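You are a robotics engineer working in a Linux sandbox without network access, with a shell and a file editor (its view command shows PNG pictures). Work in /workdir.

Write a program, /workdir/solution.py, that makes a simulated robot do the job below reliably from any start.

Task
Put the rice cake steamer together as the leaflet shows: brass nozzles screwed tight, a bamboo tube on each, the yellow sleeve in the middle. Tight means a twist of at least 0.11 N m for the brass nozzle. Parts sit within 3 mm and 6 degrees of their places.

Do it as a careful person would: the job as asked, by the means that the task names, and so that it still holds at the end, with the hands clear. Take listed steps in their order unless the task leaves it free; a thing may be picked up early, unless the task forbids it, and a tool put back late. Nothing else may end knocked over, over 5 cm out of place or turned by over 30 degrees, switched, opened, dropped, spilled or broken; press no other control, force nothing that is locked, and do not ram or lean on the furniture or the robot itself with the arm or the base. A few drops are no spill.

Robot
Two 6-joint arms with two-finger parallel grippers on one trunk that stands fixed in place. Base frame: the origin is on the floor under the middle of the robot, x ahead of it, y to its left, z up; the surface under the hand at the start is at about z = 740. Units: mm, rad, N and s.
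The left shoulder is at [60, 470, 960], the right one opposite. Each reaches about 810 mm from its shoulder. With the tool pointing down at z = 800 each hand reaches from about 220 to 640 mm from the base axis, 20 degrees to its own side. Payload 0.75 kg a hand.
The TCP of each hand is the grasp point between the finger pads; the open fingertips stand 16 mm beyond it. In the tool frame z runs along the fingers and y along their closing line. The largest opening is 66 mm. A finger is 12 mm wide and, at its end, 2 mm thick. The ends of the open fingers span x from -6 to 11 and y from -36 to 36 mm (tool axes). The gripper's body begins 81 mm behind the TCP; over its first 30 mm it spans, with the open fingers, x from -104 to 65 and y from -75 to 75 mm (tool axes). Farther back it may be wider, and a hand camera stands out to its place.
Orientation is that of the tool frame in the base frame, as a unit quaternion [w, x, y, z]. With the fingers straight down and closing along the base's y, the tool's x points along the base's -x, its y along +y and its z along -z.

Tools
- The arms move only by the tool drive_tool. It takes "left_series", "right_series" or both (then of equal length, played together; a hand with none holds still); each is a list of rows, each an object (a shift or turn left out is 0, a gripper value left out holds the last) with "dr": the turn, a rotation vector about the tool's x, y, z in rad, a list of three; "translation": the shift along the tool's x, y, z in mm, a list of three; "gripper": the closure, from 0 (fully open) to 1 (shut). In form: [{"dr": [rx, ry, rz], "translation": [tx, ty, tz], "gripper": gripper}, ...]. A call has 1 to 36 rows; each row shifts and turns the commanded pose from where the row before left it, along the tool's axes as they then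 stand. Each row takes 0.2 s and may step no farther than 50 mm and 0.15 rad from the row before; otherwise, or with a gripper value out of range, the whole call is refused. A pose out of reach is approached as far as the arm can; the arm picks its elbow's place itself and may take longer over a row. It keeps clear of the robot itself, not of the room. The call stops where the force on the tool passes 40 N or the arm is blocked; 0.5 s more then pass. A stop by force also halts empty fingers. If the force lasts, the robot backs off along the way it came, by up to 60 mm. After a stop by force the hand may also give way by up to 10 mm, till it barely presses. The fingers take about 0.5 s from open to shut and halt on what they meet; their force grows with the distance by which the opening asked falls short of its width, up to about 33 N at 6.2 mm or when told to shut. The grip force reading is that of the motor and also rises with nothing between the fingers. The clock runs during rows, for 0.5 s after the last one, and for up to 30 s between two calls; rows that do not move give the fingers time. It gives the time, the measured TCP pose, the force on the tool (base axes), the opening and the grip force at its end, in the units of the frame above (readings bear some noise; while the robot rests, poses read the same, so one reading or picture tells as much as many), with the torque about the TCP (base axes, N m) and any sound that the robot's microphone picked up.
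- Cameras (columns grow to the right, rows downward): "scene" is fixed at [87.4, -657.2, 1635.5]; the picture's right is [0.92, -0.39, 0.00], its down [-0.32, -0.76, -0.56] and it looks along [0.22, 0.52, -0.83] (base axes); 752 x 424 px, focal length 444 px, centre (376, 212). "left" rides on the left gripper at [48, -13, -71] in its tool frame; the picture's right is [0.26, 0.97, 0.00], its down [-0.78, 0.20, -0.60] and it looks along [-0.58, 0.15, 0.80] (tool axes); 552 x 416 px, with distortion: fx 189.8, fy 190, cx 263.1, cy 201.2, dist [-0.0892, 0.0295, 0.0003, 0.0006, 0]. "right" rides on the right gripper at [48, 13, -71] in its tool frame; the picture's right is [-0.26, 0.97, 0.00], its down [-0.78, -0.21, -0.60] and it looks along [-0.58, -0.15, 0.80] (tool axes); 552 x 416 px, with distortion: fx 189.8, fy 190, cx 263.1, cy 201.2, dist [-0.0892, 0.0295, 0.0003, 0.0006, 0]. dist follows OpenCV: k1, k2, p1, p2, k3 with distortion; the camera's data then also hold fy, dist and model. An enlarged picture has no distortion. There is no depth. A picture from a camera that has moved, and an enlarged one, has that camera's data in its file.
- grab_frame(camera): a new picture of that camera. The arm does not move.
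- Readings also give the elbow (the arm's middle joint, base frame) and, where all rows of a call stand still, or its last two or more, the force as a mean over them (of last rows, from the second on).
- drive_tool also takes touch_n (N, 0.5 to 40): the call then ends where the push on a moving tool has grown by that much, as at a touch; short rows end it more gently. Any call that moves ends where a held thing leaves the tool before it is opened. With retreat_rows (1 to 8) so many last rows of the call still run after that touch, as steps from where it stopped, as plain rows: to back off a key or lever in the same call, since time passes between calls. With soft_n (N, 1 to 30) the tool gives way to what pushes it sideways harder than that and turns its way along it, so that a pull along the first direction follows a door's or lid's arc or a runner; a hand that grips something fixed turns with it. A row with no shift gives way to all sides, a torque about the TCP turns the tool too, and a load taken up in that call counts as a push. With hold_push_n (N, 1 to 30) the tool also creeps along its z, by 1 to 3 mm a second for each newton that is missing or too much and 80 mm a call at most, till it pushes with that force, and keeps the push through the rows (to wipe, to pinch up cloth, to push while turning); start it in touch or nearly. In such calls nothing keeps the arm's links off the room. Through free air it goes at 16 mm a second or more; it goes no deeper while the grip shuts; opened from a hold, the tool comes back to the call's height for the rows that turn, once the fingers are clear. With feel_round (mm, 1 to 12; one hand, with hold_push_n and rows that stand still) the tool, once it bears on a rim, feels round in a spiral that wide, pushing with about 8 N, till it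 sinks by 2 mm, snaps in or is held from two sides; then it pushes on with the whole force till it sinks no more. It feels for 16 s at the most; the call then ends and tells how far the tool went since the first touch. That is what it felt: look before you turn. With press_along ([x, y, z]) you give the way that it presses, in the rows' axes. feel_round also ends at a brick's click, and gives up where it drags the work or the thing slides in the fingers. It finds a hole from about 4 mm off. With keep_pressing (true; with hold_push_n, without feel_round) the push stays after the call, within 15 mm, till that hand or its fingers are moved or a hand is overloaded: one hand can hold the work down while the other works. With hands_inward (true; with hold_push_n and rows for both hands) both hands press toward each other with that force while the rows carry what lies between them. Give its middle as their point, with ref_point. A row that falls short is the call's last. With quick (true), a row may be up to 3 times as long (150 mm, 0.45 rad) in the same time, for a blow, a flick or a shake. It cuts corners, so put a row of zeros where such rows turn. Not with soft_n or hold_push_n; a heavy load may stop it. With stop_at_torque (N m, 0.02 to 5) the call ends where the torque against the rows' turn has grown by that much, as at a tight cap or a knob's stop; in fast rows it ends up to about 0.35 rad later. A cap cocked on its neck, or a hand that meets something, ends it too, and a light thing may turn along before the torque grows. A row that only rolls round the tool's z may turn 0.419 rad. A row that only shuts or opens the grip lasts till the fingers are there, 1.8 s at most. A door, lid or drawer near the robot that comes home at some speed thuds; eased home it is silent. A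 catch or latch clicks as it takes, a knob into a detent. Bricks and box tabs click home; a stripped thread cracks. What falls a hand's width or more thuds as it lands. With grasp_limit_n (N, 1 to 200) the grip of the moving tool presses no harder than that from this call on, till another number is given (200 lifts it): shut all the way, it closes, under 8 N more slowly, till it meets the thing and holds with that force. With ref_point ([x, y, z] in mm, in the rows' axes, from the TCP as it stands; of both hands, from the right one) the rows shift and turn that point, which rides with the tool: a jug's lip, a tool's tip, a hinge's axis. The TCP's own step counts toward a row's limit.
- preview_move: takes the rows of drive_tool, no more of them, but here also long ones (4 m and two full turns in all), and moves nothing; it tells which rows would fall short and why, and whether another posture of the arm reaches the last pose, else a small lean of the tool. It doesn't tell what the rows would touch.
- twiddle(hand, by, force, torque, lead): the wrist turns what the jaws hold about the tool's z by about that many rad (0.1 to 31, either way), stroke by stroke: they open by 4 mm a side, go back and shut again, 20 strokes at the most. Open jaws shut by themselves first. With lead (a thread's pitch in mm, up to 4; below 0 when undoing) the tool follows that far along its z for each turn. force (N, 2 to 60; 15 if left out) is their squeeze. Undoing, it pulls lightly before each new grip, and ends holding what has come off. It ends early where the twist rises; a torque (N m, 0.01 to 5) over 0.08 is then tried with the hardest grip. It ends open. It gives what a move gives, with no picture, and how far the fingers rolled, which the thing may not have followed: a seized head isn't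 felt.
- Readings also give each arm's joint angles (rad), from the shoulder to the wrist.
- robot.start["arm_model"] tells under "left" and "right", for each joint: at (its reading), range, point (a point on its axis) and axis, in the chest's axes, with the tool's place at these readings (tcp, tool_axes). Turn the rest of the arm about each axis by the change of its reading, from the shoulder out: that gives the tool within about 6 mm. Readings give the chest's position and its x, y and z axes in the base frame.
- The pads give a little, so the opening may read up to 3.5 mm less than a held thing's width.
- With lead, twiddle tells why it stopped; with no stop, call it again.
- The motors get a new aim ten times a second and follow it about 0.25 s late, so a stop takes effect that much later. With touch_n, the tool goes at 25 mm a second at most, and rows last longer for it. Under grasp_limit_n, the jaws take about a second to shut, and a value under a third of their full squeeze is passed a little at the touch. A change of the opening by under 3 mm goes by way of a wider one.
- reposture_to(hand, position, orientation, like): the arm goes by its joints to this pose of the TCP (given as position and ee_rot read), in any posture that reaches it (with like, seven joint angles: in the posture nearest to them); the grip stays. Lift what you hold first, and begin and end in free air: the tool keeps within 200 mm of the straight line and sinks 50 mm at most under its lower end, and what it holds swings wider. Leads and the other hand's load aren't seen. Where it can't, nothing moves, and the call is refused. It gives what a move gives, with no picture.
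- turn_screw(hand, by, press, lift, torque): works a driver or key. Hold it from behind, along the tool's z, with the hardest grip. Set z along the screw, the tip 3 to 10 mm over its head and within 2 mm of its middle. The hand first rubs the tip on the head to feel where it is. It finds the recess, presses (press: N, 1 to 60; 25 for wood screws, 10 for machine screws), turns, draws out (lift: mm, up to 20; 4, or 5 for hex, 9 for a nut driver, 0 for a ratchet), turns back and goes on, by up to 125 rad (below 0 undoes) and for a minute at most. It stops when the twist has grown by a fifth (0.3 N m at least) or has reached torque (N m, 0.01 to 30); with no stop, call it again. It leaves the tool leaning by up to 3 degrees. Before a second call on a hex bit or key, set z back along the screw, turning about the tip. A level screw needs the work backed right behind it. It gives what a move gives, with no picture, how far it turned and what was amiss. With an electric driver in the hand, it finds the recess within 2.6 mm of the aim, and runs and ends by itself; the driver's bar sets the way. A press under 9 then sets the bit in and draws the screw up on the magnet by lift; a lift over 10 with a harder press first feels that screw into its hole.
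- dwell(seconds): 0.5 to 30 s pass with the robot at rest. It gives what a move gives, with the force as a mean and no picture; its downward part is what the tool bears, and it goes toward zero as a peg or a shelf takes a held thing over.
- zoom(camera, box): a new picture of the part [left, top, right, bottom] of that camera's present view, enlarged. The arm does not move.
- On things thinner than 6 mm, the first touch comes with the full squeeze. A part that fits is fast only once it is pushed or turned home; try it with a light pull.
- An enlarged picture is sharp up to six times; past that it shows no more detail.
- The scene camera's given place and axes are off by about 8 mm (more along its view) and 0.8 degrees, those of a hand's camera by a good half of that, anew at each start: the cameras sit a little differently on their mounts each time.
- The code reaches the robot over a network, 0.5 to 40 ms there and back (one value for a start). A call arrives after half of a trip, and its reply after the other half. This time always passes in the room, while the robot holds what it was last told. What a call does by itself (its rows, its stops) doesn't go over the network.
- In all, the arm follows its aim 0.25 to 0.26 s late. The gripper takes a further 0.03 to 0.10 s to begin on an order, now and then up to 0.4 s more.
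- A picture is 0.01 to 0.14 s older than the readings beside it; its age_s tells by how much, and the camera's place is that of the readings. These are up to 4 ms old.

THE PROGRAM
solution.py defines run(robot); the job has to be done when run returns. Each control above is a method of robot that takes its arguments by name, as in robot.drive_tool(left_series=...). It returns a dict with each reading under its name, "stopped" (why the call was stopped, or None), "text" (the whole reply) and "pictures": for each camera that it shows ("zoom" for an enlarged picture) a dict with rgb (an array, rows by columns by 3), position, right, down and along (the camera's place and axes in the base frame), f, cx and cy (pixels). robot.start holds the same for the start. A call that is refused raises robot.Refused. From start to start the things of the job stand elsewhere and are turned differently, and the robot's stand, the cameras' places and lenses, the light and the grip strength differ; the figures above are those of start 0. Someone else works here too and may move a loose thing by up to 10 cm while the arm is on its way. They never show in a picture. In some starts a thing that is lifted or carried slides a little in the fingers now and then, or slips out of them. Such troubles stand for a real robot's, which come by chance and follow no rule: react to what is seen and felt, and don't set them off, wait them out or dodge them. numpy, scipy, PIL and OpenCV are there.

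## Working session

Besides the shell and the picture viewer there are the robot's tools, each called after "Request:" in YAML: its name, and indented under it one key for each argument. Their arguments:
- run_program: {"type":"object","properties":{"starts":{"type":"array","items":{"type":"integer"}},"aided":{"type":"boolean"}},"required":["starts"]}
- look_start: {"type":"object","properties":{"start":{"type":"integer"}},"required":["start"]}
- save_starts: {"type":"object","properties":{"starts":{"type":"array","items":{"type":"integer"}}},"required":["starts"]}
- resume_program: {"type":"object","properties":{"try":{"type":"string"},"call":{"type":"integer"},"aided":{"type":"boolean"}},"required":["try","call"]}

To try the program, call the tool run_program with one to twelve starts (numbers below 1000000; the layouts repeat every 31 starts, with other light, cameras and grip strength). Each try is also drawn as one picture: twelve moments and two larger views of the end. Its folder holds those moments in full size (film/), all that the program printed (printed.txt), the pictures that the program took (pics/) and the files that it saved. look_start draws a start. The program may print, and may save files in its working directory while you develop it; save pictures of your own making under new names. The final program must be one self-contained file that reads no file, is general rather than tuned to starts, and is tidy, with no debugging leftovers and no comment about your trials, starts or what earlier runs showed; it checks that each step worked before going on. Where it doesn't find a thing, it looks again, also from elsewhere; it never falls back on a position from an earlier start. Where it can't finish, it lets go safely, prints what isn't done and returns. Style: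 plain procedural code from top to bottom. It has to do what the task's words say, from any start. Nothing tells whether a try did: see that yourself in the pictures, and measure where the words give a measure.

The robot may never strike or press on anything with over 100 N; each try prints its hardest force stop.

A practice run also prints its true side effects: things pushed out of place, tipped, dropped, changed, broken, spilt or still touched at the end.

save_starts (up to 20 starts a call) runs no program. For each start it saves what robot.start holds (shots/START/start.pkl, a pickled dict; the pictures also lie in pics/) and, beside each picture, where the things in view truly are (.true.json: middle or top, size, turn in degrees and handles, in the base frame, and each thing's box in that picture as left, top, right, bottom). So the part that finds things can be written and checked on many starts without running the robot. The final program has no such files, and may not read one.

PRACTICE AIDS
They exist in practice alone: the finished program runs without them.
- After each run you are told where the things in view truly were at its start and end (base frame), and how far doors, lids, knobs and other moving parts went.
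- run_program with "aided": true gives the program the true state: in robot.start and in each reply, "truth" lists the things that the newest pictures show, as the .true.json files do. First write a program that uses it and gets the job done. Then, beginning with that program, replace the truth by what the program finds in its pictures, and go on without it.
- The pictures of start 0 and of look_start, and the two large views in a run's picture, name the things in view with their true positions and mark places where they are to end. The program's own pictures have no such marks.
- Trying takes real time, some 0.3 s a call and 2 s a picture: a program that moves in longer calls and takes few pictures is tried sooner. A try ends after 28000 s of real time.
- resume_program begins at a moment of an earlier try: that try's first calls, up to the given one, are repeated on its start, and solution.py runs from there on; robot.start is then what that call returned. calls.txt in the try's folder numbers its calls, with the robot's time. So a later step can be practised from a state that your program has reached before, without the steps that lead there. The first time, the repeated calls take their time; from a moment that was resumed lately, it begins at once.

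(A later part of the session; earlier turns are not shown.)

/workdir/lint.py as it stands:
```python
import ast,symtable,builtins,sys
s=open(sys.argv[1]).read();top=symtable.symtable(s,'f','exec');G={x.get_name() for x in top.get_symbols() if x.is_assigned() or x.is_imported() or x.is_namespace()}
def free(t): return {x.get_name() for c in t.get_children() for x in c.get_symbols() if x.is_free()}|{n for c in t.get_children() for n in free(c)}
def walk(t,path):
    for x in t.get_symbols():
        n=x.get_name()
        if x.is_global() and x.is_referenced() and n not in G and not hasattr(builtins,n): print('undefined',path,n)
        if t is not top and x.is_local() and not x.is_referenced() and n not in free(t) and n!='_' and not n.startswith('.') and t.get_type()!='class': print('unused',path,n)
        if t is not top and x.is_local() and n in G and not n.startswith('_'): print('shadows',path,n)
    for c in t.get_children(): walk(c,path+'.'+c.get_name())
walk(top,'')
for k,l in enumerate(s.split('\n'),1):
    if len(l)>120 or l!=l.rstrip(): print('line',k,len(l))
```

```bash
cd /workdir; grep -n "INDUCED\|PRINT" runs/034_start50/trace.txt | cut -c1-120; n=$(grep "INDUCED" runs/034_start50/trace.txt | sed -n 3p | cut -d' ' -f1); awk -v a=$n '$1>=a && $1<=a+330' runs/034_start50/trace.txt | grep -v "sleeve None\|gripped" | cut -c1-170 | sed -E 's/ +/ /g' | head -80
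```

```text
35:141 209s INDUCED over brass nozzle [400.6 -33.2 831. ] z[-0.2 -0.9] yaw-60.2
36:142 210s PRINT While putting the nozzles on: induced drop.
99:507 646s INDUCED over brass nozzle [398.  106.9 830.9] z[-1.3  0.5] yaw99.8
100:508 648s PRINT While putting the nozzles on: induced drop.
152:753 954s INDUCED over bamboo tube [403.  112.2 865.4] z[-0.5  1. ] yaw59.8
153:754 955s PRINT While putting the tubes on: induced drop.
194:877 1135s PRINT While putting the lid on: the left arm stopped in row 7 (left hand): the force on the tool passed it
215:971 1266s PRINT While putting the lid on: the right arm stopped in row 2 (right hand): the force on the tool passed 
257:1135 1491s INDUCED over bamboo tube [394.5  38.1 858.4] z[-0.3 -0.5] yaw120.2
258:1136 1492s PRINT While putting the tubes on: induced drop.
284:1225 1615s INDUCED over bamboo tube [396.  -34.5 857. ] z[-0.3 -0.2] yaw-0.1
285:1226 1616s PRINT While putting the tubes on: induced drop.
346:1441 1919s PRINT The steamer is put together.
347:1441 1919s PRINT time 1919 cpu 80 MB 256
753 954s INDUCED over bamboo tube [403. 112.2 865.4] z[-0.5 1. ] yaw59.8
754 955s PRINT While putting the tubes on: induced drop.
756 961s STEP looking over the table cpu 40 lid 0.0
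818 1043s SURVEY 3 [[-0.2, -0.1, -0.1, 0.7, -1.6, -1.4], [0.2, 0.1, -0.0, -0.6, -1.1, -0.1]]
818 1043s boiler None [401.2 42.8 740. ] z[0. 0.] yaw85.3
818 1043s lid None [401.2 42.8 800.5] z[-2.7 -1.5] yaw85.3
818 1043s bamboo tube None [576.5 17.4 740. ] z[0. 0.] yaw-0.0
818 1043s bamboo tube 2 [404.9 111.1 827.8] z[-3.6 -1.1] yaw85.4
818 1043s bamboo tube None [ 536. -359.9 740. ] z[0. 0.] yaw-0.0
818 1043s brass nozzle 2 [406.3 112.2 814.5] z[-2.7 -1.5] yaw85.3
818 1043s brass nozzle 1 [400.6 42.5 812.4] z[-2.7 -1.5] yaw85.3
818 1043s brass nozzle 0 [394.9 -27.3 810.4] z[-2.7 -1.5] yaw85.3
818 1043s STEP checking the steamer cpu 45 lid 6.7
821 1051s meas lid [400.9 43.8 803.3] z[-3.8 -1.3] yaw85.3 d [-0.3 1. 2.9] 0.73 TRUE [400, 43, 818] 85 T4
821 1051s seated False 9.5 4.0 [400.9 43.8 740. ] z[0. 0.] yaw85.3 TRUE [394, 38, 772] -90 T0
821 1051s in place bamboo tube True 0.70 TRUE [401, 111, 883] 114 T4
821 1051s in place brass nozzle True 0.71 TRUE [399, 42, 832] -82 T4
821 1051s in place brass nozzle True 0.66 TRUE [393, -27, 830] -118 T4
825 1061s meas lid [400.6 43.9 804.3] z[-3.6 -1.3] yaw85.4 d [-0.3 0.1 1. ] 0.72 TRUE [400, 43, 818] 85 T4
825 1061s seated True 10.4 3.8 [403.2 38.7 740. ] z[0. 0.] yaw85.4 TRUE [394, 38, 772] -90 T0
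828 1064s meas lid [399.9 43.7 805.1] z[-3.5 -1.4] yaw85.3 d [-0.7 -0.2 0.8] 0.70 TRUE [400, 43, 818] 85 T4
828 1064s seated True 11.4 3.8 [402.5 38.5 740. ] z[0. 0.] yaw85.3 TRUE [394, 38, 772] -90 T0
832 1074s meas lid [401. 44.8 804.2] z[-3.4 -1.7] yaw85.4 d [ 1.1 1.1 -1. ] 0.79 TRUE [400, 43, 818] 85 T4
832 1074s seated False 10.9 3.8 [401. 44.8 740. ] z[0. 0.] yaw85.4 TRUE [394, 38, 772] -90 T0
835 1079s meas lid [401.4 43. 804.6] z[-3.8 -2.2] yaw85.5 d [ 0.4 -1.8 0.5] 0.65 TRUE [400, 43, 818] 85 T4
835 1079s seated True 12.4 4.4 [403.2 39.9 740. ] z[0. 0.] yaw85.5 TRUE [394, 38, 772] -90 T0
835 1079s STEP taking the bamboo tube off again cpu 47 
835 1079s grasp left bamboo tube lean 35 cost 1.6 [405.2 111.8 831.6] z[-3.8 -2.2] yaw-140.2 to [555. 120. 740.] z[0. 0.] yaw-90.0
841 1091s meas bamboo tube [405.5 113.5 829.9] z[-3.9 -1.2] yaw85.5 d [ 0.3 1.7 -1.7] 0.85 TRUE [401, 111, 883] 114 T4
850 1104s meas bamboo tube [556.7 118.1 754.6] z[-0.2 -0.4] yaw-89.7 d [-0.3 0.6 -1. ] 0.80 TRUE [556, 116, 809] 164 T0
858 1111s lowered 0.8 in 7 at entry 0.7 end 0.7 [6.6, -3.3, 10.4]
862 1116s meas bamboo tube [554.2 119.7 741. ] z[-0. -0.] yaw0.0 d [-0.3 0.1 1. ] 0.80 TRUE [554, 119, 795] 164 T0
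862 1116s STEP putting the lid on cpu 48 
862 1116s grasp left lid lean 0 cost 2.2 [401.4 43. 804.6] z[-3.8 -2.2] yaw85.5 to [403.2 38.7 797. ] z[0. 0.] yaw85.4
868 1122s meas lid [400.5 43.6 803. ] z[-3.3 -1.8] yaw85.5 d [-0.9 0.6 -1.6] 0.79 TRUE [400, 43, 818] 85 T4
876 1133s meas boiler [392.2 38.4 736.1] z[ 0. -0.] yaw89.0 d [-10.9 -0.3 -3.9] 0.72 TRUE [393, 38, 772] -91 T0
877 1133s EVENT stopped in row 7 (left hand): the force on the tool passed its limit at 40 N (the readings are from after the stop); the commanded pose is now the measure
877 1135s PRINT While putting the lid on: the left arm stopped in row 7 (left hand): the force on the tool passed its limit at 40 N (the readings are from after the stop)
890 1150s lowered 1.3 in 10 at entry 0.3 end 1.8 [0.0, 0.4, 11.5]
893 1157s STEP looking over the table cpu 48 
954 1239s SURVEY 4 [[-0.2, -0.1, -0.1, 0.7, -1.6, -1.4], [0.2, 0.1, -0.0, -0.6, -1.1, -0.1]]
954 1239s boiler None [392.6 41.9 740. ] z[0. 0.] yaw89.2
954 1239s lid None [402.6 41.5 801.3] z[-5.1 -1.3] yaw85.6
954 1239s bamboo tube None [576.8 17.1 740. ] z[0. 0.] yaw-0.0
954 1239s bamboo tube None [554.5 118.3 740. ] z[0. 0.] yaw-0.0
954 1239s bamboo tube None [ 536.2 -359.8 740. ] z[0. 0.] yaw-0.0
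954 1239s brass nozzle 2 [407. 111. 815.4] z[-5.1 -1.3] yaw85.6
954 1239s brass nozzle 1 [401.6 41.2 813.3] z[-5.1 -1.3] yaw85.6
954 1239s brass nozzle 0 [396.1 -28.6 811.2] z[-5.1 -1.3] yaw85.6
954 1239s STEP putting the lid on cpu 54 
954 1239s grasp right lid lean 10 cost 3.4 [402.6 41.5 801.3] z[-5.1 -1.3] yaw85.6 to [392.6 41.9 797. ] z[0. 0.] yaw89.2
958 1250s meas lid [400.4 43.3 804.1] z[-4. -1.6] yaw85.5 d [-2.2 1.8 2.8] 0.81 TRUE [400, 41, 819] 85 T4
970 1265s meas boiler [393. 41.8 737.5] z[-0. -0.] yaw89.3 d [ 0.4 -0.2 -2.5] 0.64 TRUE [393, 38, 772] -91 T0
971 1265s EVENT stopped in row 2 (right hand): the force on the tool passed its limit at 40 N (the readings are from after the stop); the commanded pose is now the measur
971 1266s PRINT While putting the lid on: the right arm stopped in row 2 (right hand): the force on the tool passed its limit at 40 N (the readings are from after the sto
980 1276s lowered 8.9 in 7 at entry 1.4 end 1.7 [-1.6, -3.9, -7.4]
983 1284s STEP looking over the table cpu 55 
1044 1364s SURVEY 5 [[-0.2, -0.1, -0.1, 0.7, -1.6, -1.4], [0.2, 0.1, -0.0, -0.6, -1.1, -0.1]]
1044 1364s boiler None [393.3 38.9 740. ] z[0. 0.] yaw89.5
1044 1364s lid None [401. 43. 800.7] z[-4.7 -1.5] yaw85.3
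1044 1364s bamboo tube None [576.7 17.2 740. ] z[0. 0.] yaw-0.0
1044 1364s bamboo tube None [554.7 118.7 740. ] z[0. 0.] yaw-0.0
1044 1364s bamboo tube None [ 535.6 -360.1 740. ] z[0. 0.] yaw-0.0
1044 1364s brass nozzle 2 [405.7 112.4 815. ] z[-4.7 -1.5] yaw85.3
1044 1364s brass nozzle 1 [400. 42.7 812.7] z[-4.7 -1.5] yaw85.3
1044 1364s brass nozzle 0 [394.3 -27. 810.4] z[-4.7 -1.5] yaw85.3
1044 1364s STEP putting the lid on cpu 60 
1044 1364s grasp left lid lean 0 cost 3.8 [401. 43. 800.7] z[-4.7 -1.5] yaw85.3 to [393.3 38.9 797. ] z[0. 0.] yaw89.5
1048 1375s meas lid [401.3 44.2 802.5] z[-3.9 -1.5] yaw85.6 d [0.3 1.2 1.8] 0.80 TRUE [399, 42, 818] 85 T4
1059 1388s meas boiler [395.5 38.4 739.8] z[-0. 0.] yaw89.7 d [ 2.1 -0.4 -0.2] 0.74 TRUE [393, 38, 772] -91 T0
1063 1394s meas lid [396.9 38.4 819. ] z[ 0.1 -0.4] yaw89.4 d [ 1. 1.1 -1.3] 0.62 TRUE [396, 36, 836] 90 T1
1077 1407s lowered -2.9 in 14 at entry 0.8 end 2.1 [-3.2, 7.4, 8.6]
1079 1411s STEP checking the steamer cpu 60 lid 3.6
```

```bash
cd /workdir; ls; wc -l src/*.py; ls -d */ | head -50; df -h . | tail -1; free -m
```

```text
a.txt
b.txt
build.sh
cal
col.pkl
dev.py
dims.py
e1.py
e2.py
e3.py
e4.py
e5.py
e6.py
e7.py
e8.py
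ed.py
exp.py
final.py
final_backup.py
jba.py
lid13.pkl
lint.py
m.png
m0.png
m1.png
mont.py
off.py
old
par.sh
par2.sh
par3.sh
pics
rl.py
runs
seatR.pkl
shots
solution.py
src
start0
sv0.pkl
sv1.pkl
sv11.pkl
sv14.pkl
sv15.pkl
sv2.pkl
sv4.pkl
sv5.pkl
sv6.pkl
sv7.pkl
sv8.pkl
sv9.pkl
t_at.py
t_black.py
t_cache.py
t_cal.py
t_calls.py
t_ck.py
t_close.py
t_col.py
t_d.py
t_det.py
t_dim2.py
t_dim3.py
t_find.py
t_foot.py
t_j.py
t_lay.py
t_lg.py
t_lidchk.py
t_lidhist.py
t_lv.py
t_n.py
t_plan.py
t_probe.py
t_resurvey.py
t_route.py
t_seat.py
t_seat2.py
t_seat3.py
t_seat4.py
t_seat5.py
t_sv.py
t_tab.py
t_true.py
t_true2.py
t_true3.py
t_true4.py
t_txt.py
t_views.py
t_x.py
tr.sh
w0.pkl
w1.pkl
w10.pkl
w11.pkl
w12.pkl
w13.pkl
w14.pkl
w15.pkl
w2.pkl
w3.pkl
w4.pkl
w5.pkl
w6.pkl
w7.pkl
w8.pkl
w9.pkl
x_probe.py
x_twist.py
xlib.py
   137 src/a_core.py
   135 src/b_move.py
   222 src/c_see.py
   173 src/d_calib.py
   158 src/e_parts.py
   343 src/f_find.py
   125 src/g_room.py
   323 src/h_plan.py
   310 src/i_act.py
   252 src/j_main.py
  2178 total
cal/
old/
pics/
runs/
shots/
src/
start0/
/dev/vda        252G  5.2G   76G   7% /
               total        used        free      shared  buff/cache   available
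Mem:            3984         351        3347          13         525        3633
Swap:              0           0           0
```

```bash
cd /workdir; cat tr.sh; cat dev.py | head -120
```

```text
# tr.sh run_start from to : compact trace
awk -v a=$2 -v b=$3 '$1>=a && $1<=b' runs/$1/trace.txt | grep -vE "stroke|gripped True| (free|disc|undo|do) |^[0-9]+ [0-9]+s     " | sed -E 's/^([0-9]+) [0-9]+s +/\1 /; s/(brass|bamboo) //g; s/ +/ /g; s/\[ /[/g; s/ \]/]/g; s/z\[-?0\. -?0\.\] //g; s/(yaw-?[0-9]+)\.[0-9]/\1/g; s/, /,/g; s/ cpu [0-9]+//; s/putting the //' | cut -c1-170


import pickle as _pk, time as _tm, resource as _rs
np.set_printoptions(suppress=True,precision=2,linewidth=200)
RESUME=None
_tr=open('trace.txt','w')
def note(*a): print(f"{getattr(S.robot,'n',0)} {S.reply['time']:.0f}s",*a,file=_tr,flush=True)
_print=print
def print(*a,**k):
    _print(*a,**k)
    if 'file' not in k: note('PRINT',*a)
class Logged:
    def __init__(s,robot,n=0):
        s.r=robot;s.start=robot.start;s.Refused=robot.Refused;s.n=n;s.truth=robot.start.get('truth');s.f=open('log.pkl','wb');s.put('start',{},robot.start)
    def put(s,name,k,r):
        r=dict(r)
        r['pictures']={c:{**p,'rgb':cv2.imencode('.png',p['rgb'],[cv2.IMWRITE_PNG_COMPRESSION,1])[1]} for c,p in r.get('pictures',{}).items()}
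        _pk.dump((name,k,r),s.f);s.f.flush()
    def __getattr__(s,name):
        def f(**k):
            r=getattr(s.r,name)(**k);s.n+=1;s.put(name,k,r)
            if r.get('pictures') and 'truth' in r: s.truth=r['truth']
            if r.get('stopped') or r.get('sound'): note('EVENT',r.get('stopped'),r.get('sound'))
            return r
        return f
def state(): return {**{k:v for k,v in vars(S).items() if k not in('robot','reply','things','boards','boiler','lid','held')},'all':[{k:v for k,v in vars(t).items() if k!='form'} for t in S.things+S.boards]}
def setstate(d):
    al=[]
    for v in d.pop('all'): t=Thing(v['kind'],v['colour']);vars(t).update(v);al.append(t)
    vars(S).update(d);S.things,S.boards=al[:-2],al[-2:];S.boiler,S.lid=al[:2];S.held=None
def sketch(view,t,name):
    a=view.rgb.copy();a[~view.usable]//=2
    p,_=visible_edges(view,t.form,t.pose,but(t,S.things))
    for u in project(view,p)[0]: cv2.circle(a,tuple(int(v*16) for v in u),12,(255,0,255),-1,cv2.LINE_AA,4)
    cv2.imwrite(f'd{S.robot.n:04d}_{name}.jpg',a[...,::-1])
def pp(T): return f"{np.round(T[:3,3],1)} z{np.round(np.degrees(T[:2,2]),1)} yaw{np.degrees(np.arctan2(T[1,0],T[0,0])):.1f}"
def true_of(t):
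    c=[u for u in S.robot.truth or [] if u['name'].endswith(t.kind) and (t.colour or '') in u['name']]
    if not c: return ''
    u=min(c,key=lambda u:length(middle(t)-u['centre']));return f"TRUE {u['centre']} {u['yaw']} T{u['tilt']}".replace('.0','')
def wrap(name):
    def deco(f):
        old=globals()[name];globals()[name]=lambda *a,**k:f(old,*a,**k)
    return deco
_last=[0]
@wrap('fit')
def _(old,*a,**k):
    r=old(*a,**k);_last[0]=max(_last[0],r[1]);return r
@wrap('measure')
def _(old,view,t,*a,**k):
    b=t.pose;_last[0]=0
    try: return old(view,t,*a,**k)
    finally: sketch(view,t,t.kind);note('  meas',t,pp(t.pose),'d',np.round(place(t.pose)-place(b),1),f'{_last[0]:.2f}',true_of(t))
@wrap('next_step')
def _(old):
    if S.reply['time']>CAP: raise Cap()
    _pk.dump(state(),open(f'ck{S.robot.n}.pkl','wb'));r=old();note('STEP',r and r[0],f'cpu {_tm.process_time():.0f}',f'lid {lid_offset():.1f}' if S.lid_on else '');return r
@wrap('grasp')
def _(old,w):
    note(' grasp',w.hand,w.thing,f'lean {np.degrees(np.pi-tilt_of(w.grip)):.0f} cost {w.cost:.1f}',pp(w.start),'to',pp(w.goal) if hasattr(w,'goal') else '')
    r=old(w);note('  gripped',r,opening(w.hand),S.reply[w.hand+'_grasp_force']);return r
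@wrap('lower')
def _(old,h,g,e,*a):
    del _st[:];n=S.robot.n;r=old(h,g,e,*a);o=np.array([apply(inverse(g)@T,place(S.hold)) for T in _st or [tool(h)]]);k=np.argmin(abs(o[:,2]-e))
    note(f'  lowered {r:.1f} in {S.robot.n-n} at entry {length(o[k,:2]):.1f} end {length(o[-1,:2]):.1f}',S.reply[h+'_wrist_force']);return r
_st=[]
@wrap('step_to')
def _(old,h,T):
    old(h,T);_st.append(tool(h))
@wrap('survey')
def _(old):
    n=S.troubles
    try: return old()
    finally:
        note('SURVEY',n,[np.degrees(a.offsets).round(1).tolist() for a in S.arm.values()])
        for t in S.things: note('   ',t,t.stud,t.pose is not None and pp(t.pose))
_tw=[]
@wrap('twist')
def _(old,h):
    r=old(h);_tw.append(r);return r
for _n in ('run_down','tighten'):
    @wrap(_n)
    def _(old,h,t,_n=_n):
        del _tw[:-1];p=place(tool(h));r=old(h,t);i=np.mean(S.arm[h].idle_twists)
        note(f'  stroke {_n} {h} {t.turned/6.283:.2f} {r} idle {_tw[0]:.2f}/{i:.2f}',np.round(100*(np.array(_tw[1:])-i)).astype(int),np.round(place(tool(h))-p,1),opening(h),S.reply[h+'_grasp_force']);return r
CAP=3200
class Cap(Exception): pass
@wrap('begin')
def _(old,robot):
    if not RESUME: return old(robot)
    setstate(_pk.load(open(f'/workdir/runs/{RESUME[0]}/ck{RESUME[1]}.pkl','rb')));S.robot=robot;S.reply=robot.start
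@wrap('run')
def _(old,robot):
    try: old(Logged(robot,RESUME[1] if RESUME else 0))
    except Cap: print('CAP',what_is_left())
    finally: print(f"time {S.reply['time']:.0f} cpu {_tm.process_time():.0f} MB {_rs.getrusage(0).ru_maxrss/1000:.0f}")
@wrap('let_go')
def _(old):
    import sys,traceback
    if sys.exc_info()[0] and not isinstance(sys.exc_info()[1],Trouble): traceback.print_exc(file=_tr)
    old()
@wrap('sight_boiler')
def _(old,v):
    r=old(v);sketch(v,S.boiler,'handles');note('  seated',r.clear,f'{r.offset:.1f} {np.degrees(tilt_of(S.lid.pose)):.1f}',pp(S.boiler.pose),true_of(S.boiler));return r
@wrap('is_in_place')
def _(old,v,t):
    _last[0]=0;r=old(v,t);sketch(v,t,'placed'+t.kind);note('  in place',t,r,f'{_last[0]:.2f}',true_of(t));return r
DROPS=0
_rng=[None];_dropped=[0]
@wrap('put')
def _(old,way):
    if _rng[0] is None: _rng[0]=np.random.default_rng(int(abs(S.robot.start['left_position'][0]*10))+SEED)
    p={'lid':.3,'nozzle':.3,'tube':.4,'sleeve':.45}[way.thing.kind]
    _drop[0]=_rng[0].integers(2,26) if _dropped[0]<DROPS and _rng[0].random()<p else None
    try: return old(way)
    finally: _drop[0]=None
_drop=[None];SEED=0
@wrap('send')
def _(old,h,rows):
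    if _drop[0] is not None and S.held:
```

```bash
cd /workdir; cat src/*.py > solution.py; python lint.py solution.py | grep -v "^unused\|^shadows"; cp solution.py final.py; sh tr.sh 034_start50 560 1100
```

```text
572 SURVEY 2 [[-0.2,-0.1,-0.1,0.7,-1.6,-1.4],[0.2,0.1,-0.0,-0.6,-1.1,-0.1]]
572 STEP checking the steamer lid 4.8
575 meas lid [395.1 37. 797.] z[-0.2 -0.1] yaw88 d [-1.4 1.4 3.5] 0.75 TRUE [395,36,811] 89 T0
575 seated True 1.0 0.2 [395. 36. 740.] yaw88 TRUE [396,36,772] -91 T0
575 in place nozzle True 0.72 TRUE [395,36,826] -79 T0
575 in place nozzle True 0.66 TRUE [394,-34,826] -115 T0
575 STEP making room round the boiler lid 0.0
575 grasp left nozzle lean 20 cost 2.4 [397.6 105.9 812.6] z[-0.3 -0.2] yaw-131 to [540. 120. 740.5] yaw-70
580 meas nozzle [396.7 106.8 813.] z[-0.3 -0.2] yaw88 d [-1. 0.9 0.4] 0.89 TRUE [397,106,831] -91 T0
590 meas nozzle [538.8 121.4 755.] z[1.7 -3.3] yaw-69 d [-0.5 1. 0.3] 0.88 TRUE [539,120,772] -32 T4
599 lowered -0.1 in 7 at entry 1.4 end 1.4 [-8.4,5.1,2.8]
603 meas nozzle [541.1 120.9 740.] yaw0 d [-0.2 0.5 0.] 0.86 TRUE [541,121,757] -33 T0
603 STEP nozzles on lid 0.0
603 grasp left nozzle lean 20 cost 1.3 [541.1 120.9 740.] yaw-70 to [396.8 107. 813.5] yaw-130
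608 meas nozzle [541.3 121. 740.] yaw0 d [0.2 0.1 0.] 0.85 TRUE [541,121,757] -33 T0
618 meas nozzle [396.8 107.7 838.9] z[-1.2 0.5] yaw-130 d [-0.3 0.4 1.3] 0.81 TRUE [397,107,857] -93 T1
618 meas lid [399.4 41.2 806.2] z[-1.3 -0.2] yaw85 d [4.4 4.2 9.2] 0.57 TRUE [399,39,818] 86 T4
626 lowered 0.5 in 6 at entry 0.2 end 1.4 [0.1,0.7,1.2]
630 in place nozzle True 0.88 TRUE [403,109,840] -96 T4
630 STEP screwing a nozzle tight lid 10.4
636 meas nozzle [405. 111.1 822.1] z[-3.6 -1.6] yaw85 d [0.3 0.2 -0.9] 0.92 TRUE [403,109,840] -96 T4
653 meas nozzle [405.8 112.3 820.8] z[-3.6 -1.7] yaw85 d [0.8 1.3 -1.3] 0.89 TRUE [404,110,839] -47 T4
675 meas nozzle [406.6 113.6 818.5] z[-3.8 -1.5] yaw85 d [0.8 1.3 -2.3] 0.89 TRUE [405,112,836] 8 T4
697 meas nozzle [407.3 114.1 817.2] z[-4.3 -1.3] yaw85 d [0.6 0.5 -1.4] 0.88 TRUE [405,112,835] 51 T4
716 meas nozzle [406. 114.4 816.] z[-4.1 -1.3] yaw85 d [-1.2 0.3 -1.1] 0.89 TRUE [404,112,834] -99 T4
733 meas nozzle [406.5 114.3 815.9] z[-4.1 -1.3] yaw85 d [0.4 -0.1 -0.2] 0.91 TRUE [405,112,834] -99 T4
733 STEP tubes on lid 0.0
733 grasp right tube lean 35 cost 0.6 [543. -162.3 740.] yaw-20 to [406.7 114.3 821.] yaw60
740 meas tube [541.7 -161.6 741.2] yaw-0 d [-1.3 0.7 1.2] 0.78 TRUE [542,-162,795] 33 T0
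751 meas tube [408.7 112.8 858.] z[-0.9 1.5] yaw60 d [0.5 -1.4 0.6] 0.77 TRUE [409,113,911] 114 T2
751 meas nozzle [404.7 113.1 818.8] z[-0.8 0.5] yaw85 d [-2. -1.3 9.8] 0.72 TRUE [405,112,834] -99 T4
753 INDUCED over tube [403. 112.2 865.4] z[-0.5 1.] yaw59
754 PRINT While tubes on: induced drop.
756 STEP looking over the table lid 0.0
818 SURVEY 3 [[-0.2,-0.1,-0.1,0.7,-1.6,-1.4],[0.2,0.1,-0.0,-0.6,-1.1,-0.1]]
818 STEP checking the steamer lid 6.7
821 meas lid [400.9 43.8 803.3] z[-3.8 -1.3] yaw85 d [-0.3 1. 2.9] 0.73 TRUE [400,43,818] 85 T4
821 seated False 9.5 4.0 [400.9 43.8 740.] yaw85 TRUE [394,38,772] -90 T0
821 in place tube True 0.70 TRUE [401,111,883] 114 T4
821 in place nozzle True 0.71 TRUE [399,42,832] -82 T4
821 in place nozzle True 0.66 TRUE [393,-27,830] -118 T4
825 meas lid [400.6 43.9 804.3] z[-3.6 -1.3] yaw85 d [-0.3 0.1 1.] 0.72 TRUE [400,43,818] 85 T4
825 seated True 10.4 3.8 [403.2 38.7 740.] yaw85 TRUE [394,38,772] -90 T0
828 meas lid [399.9 43.7 805.1] z[-3.5 -1.4] yaw85 d [-0.7 -0.2 0.8] 0.70 TRUE [400,43,818] 85 T4
828 seated True 11.4 3.8 [402.5 38.5 740.] yaw85 TRUE [394,38,772] -90 T0
832 meas lid [401. 44.8 804.2] z[-3.4 -1.7] yaw85 d [1.1 1.1 -1.] 0.79 TRUE [400,43,818] 85 T4
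832 seated False 10.9 3.8 [401. 44.8 740.] yaw85 TRUE [394,38,772] -90 T0
835 meas lid [401.4 43. 804.6] z[-3.8 -2.2] yaw85 d [0.4 -1.8 0.5] 0.65 TRUE [400,43,818] 85 T4
835 seated True 12.4 4.4 [403.2 39.9 740.] yaw85 TRUE [394,38,772] -90 T0
835 STEP taking the tube off again 
835 grasp left tube lean 35 cost 1.6 [405.2 111.8 831.6] z[-3.8 -2.2] yaw-140 to [555. 120. 740.] yaw-90
841 meas tube [405.5 113.5 829.9] z[-3.9 -1.2] yaw85 d [0.3 1.7 -1.7] 0.85 TRUE [401,111,883] 114 T4
850 meas tube [556.7 118.1 754.6] z[-0.2 -0.4] yaw-89 d [-0.3 0.6 -1.] 0.80 TRUE [556,116,809] 164 T0
858 lowered 0.8 in 7 at entry 0.7 end 0.7 [6.6,-3.3,10.4]
862 meas tube [554.2 119.7 741.] yaw0 d [-0.3 0.1 1.] 0.80 TRUE [554,119,795] 164 T0
862 STEP lid on 
862 grasp left lid lean 0 cost 2.2 [401.4 43. 804.6] z[-3.8 -2.2] yaw85 to [403.2 38.7 797.] yaw85
868 meas lid [400.5 43.6 803.] z[-3.3 -1.8] yaw85 d [-0.9 0.6 -1.6] 0.79 TRUE [400,43,818] 85 T4
876 meas boiler [392.2 38.4 736.1] yaw89 d [-10.9 -0.3 -3.9] 0.72 TRUE [393,38,772] -91 T0
877 EVENT stopped in row 7 (left hand): the force on the tool passed its limit at 40 N (the readings are from after the stop); the commanded pose is now the measured one 
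877 PRINT While lid on: the left arm stopped in row 7 (left hand): the force on the tool passed its limit at 40 N (the readings are from after the stop); the commanded po
890 lowered 1.3 in 10 at entry 0.3 end 1.8 [0.0,0.4,11.5]
893 STEP looking over the table 
954 SURVEY 4 [[-0.2,-0.1,-0.1,0.7,-1.6,-1.4],[0.2,0.1,-0.0,-0.6,-1.1,-0.1]]
954 STEP lid on 
954 grasp right lid lean 10 cost 3.4 [402.6 41.5 801.3] z[-5.1 -1.3] yaw85 to [392.6 41.9 797.] yaw89
958 meas lid [400.4 43.3 804.1] z[-4. -1.6] yaw85 d [-2.2 1.8 2.8] 0.81 TRUE [400,41,819] 85 T4
970 meas boiler [393. 41.8 737.5] yaw89 d [0.4 -0.2 -2.5] 0.64 TRUE [393,38,772] -91 T0
971 EVENT stopped in row 2 (right hand): the force on the tool passed its limit at 40 N (the readings are from after the stop); the commanded pose is now the measured one
971 PRINT While lid on: the right arm stopped in row 2 (right hand): the force on the tool passed its limit at 40 N (the readings are from after the stop); the commanded 
980 lowered 8.9 in 7 at entry 1.4 end 1.7 [-1.6,-3.9,-7.4]
983 STEP looking over the table 
1044 SURVEY 5 [[-0.2,-0.1,-0.1,0.7,-1.6,-1.4],[0.2,0.1,-0.0,-0.6,-1.1,-0.1]]
1044 STEP lid on 
1044 grasp left lid lean 0 cost 3.8 [401. 43. 800.7] z[-4.7 -1.5] yaw85 to [393.3 38.9 797.] yaw89
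1048 meas lid [401.3 44.2 802.5] z[-3.9 -1.5] yaw85 d [0.3 1.2 1.8] 0.80 TRUE [399,42,818] 85 T4
1059 meas boiler [395.5 38.4 739.8] yaw89 d [2.1 -0.4 -0.2] 0.74 TRUE [393,38,772] -91 T0
1063 meas lid [396.9 38.4 819.] z[0.1 -0.4] yaw89 d [1. 1.1 -1.3] 0.62 TRUE [396,36,836] 90 T1
1077 lowered -2.9 in 14 at entry 0.8 end 2.1 [-3.2,7.4,8.6]
1079 STEP checking the steamer lid 3.6
1085 meas lid [395.9 36.8 795.6] z[-1.2 0.4] yaw90 d [-0.4 -0.9 1.6] 0.71 TRUE [395,36,811] 90 T0
1085 seated True 2.4 1.2 [394.9 37.8 740.] yaw90 TRUE [394,36,772] -90 T0
1085 in place nozzle True 0.86 TRUE [395,106,826] -95 T0
1085 in place nozzle True 0.85 TRUE [395,36,826] -77 T0
1085 in place nozzle True 0.81 TRUE [395,-34,826] -113 T0
1085 STEP tubes on lid 0.0
1085 grasp left tube lean 35 cost 0.5 [554.7 118.7 740.] yaw-90 to [395.7 106.8 821.] yaw-150
1090 meas tube [554.4 120. 741.6] yaw-0 d [-0.3 1.3 1.6] 0.77 TRUE [554,119,795] 164 T0
```

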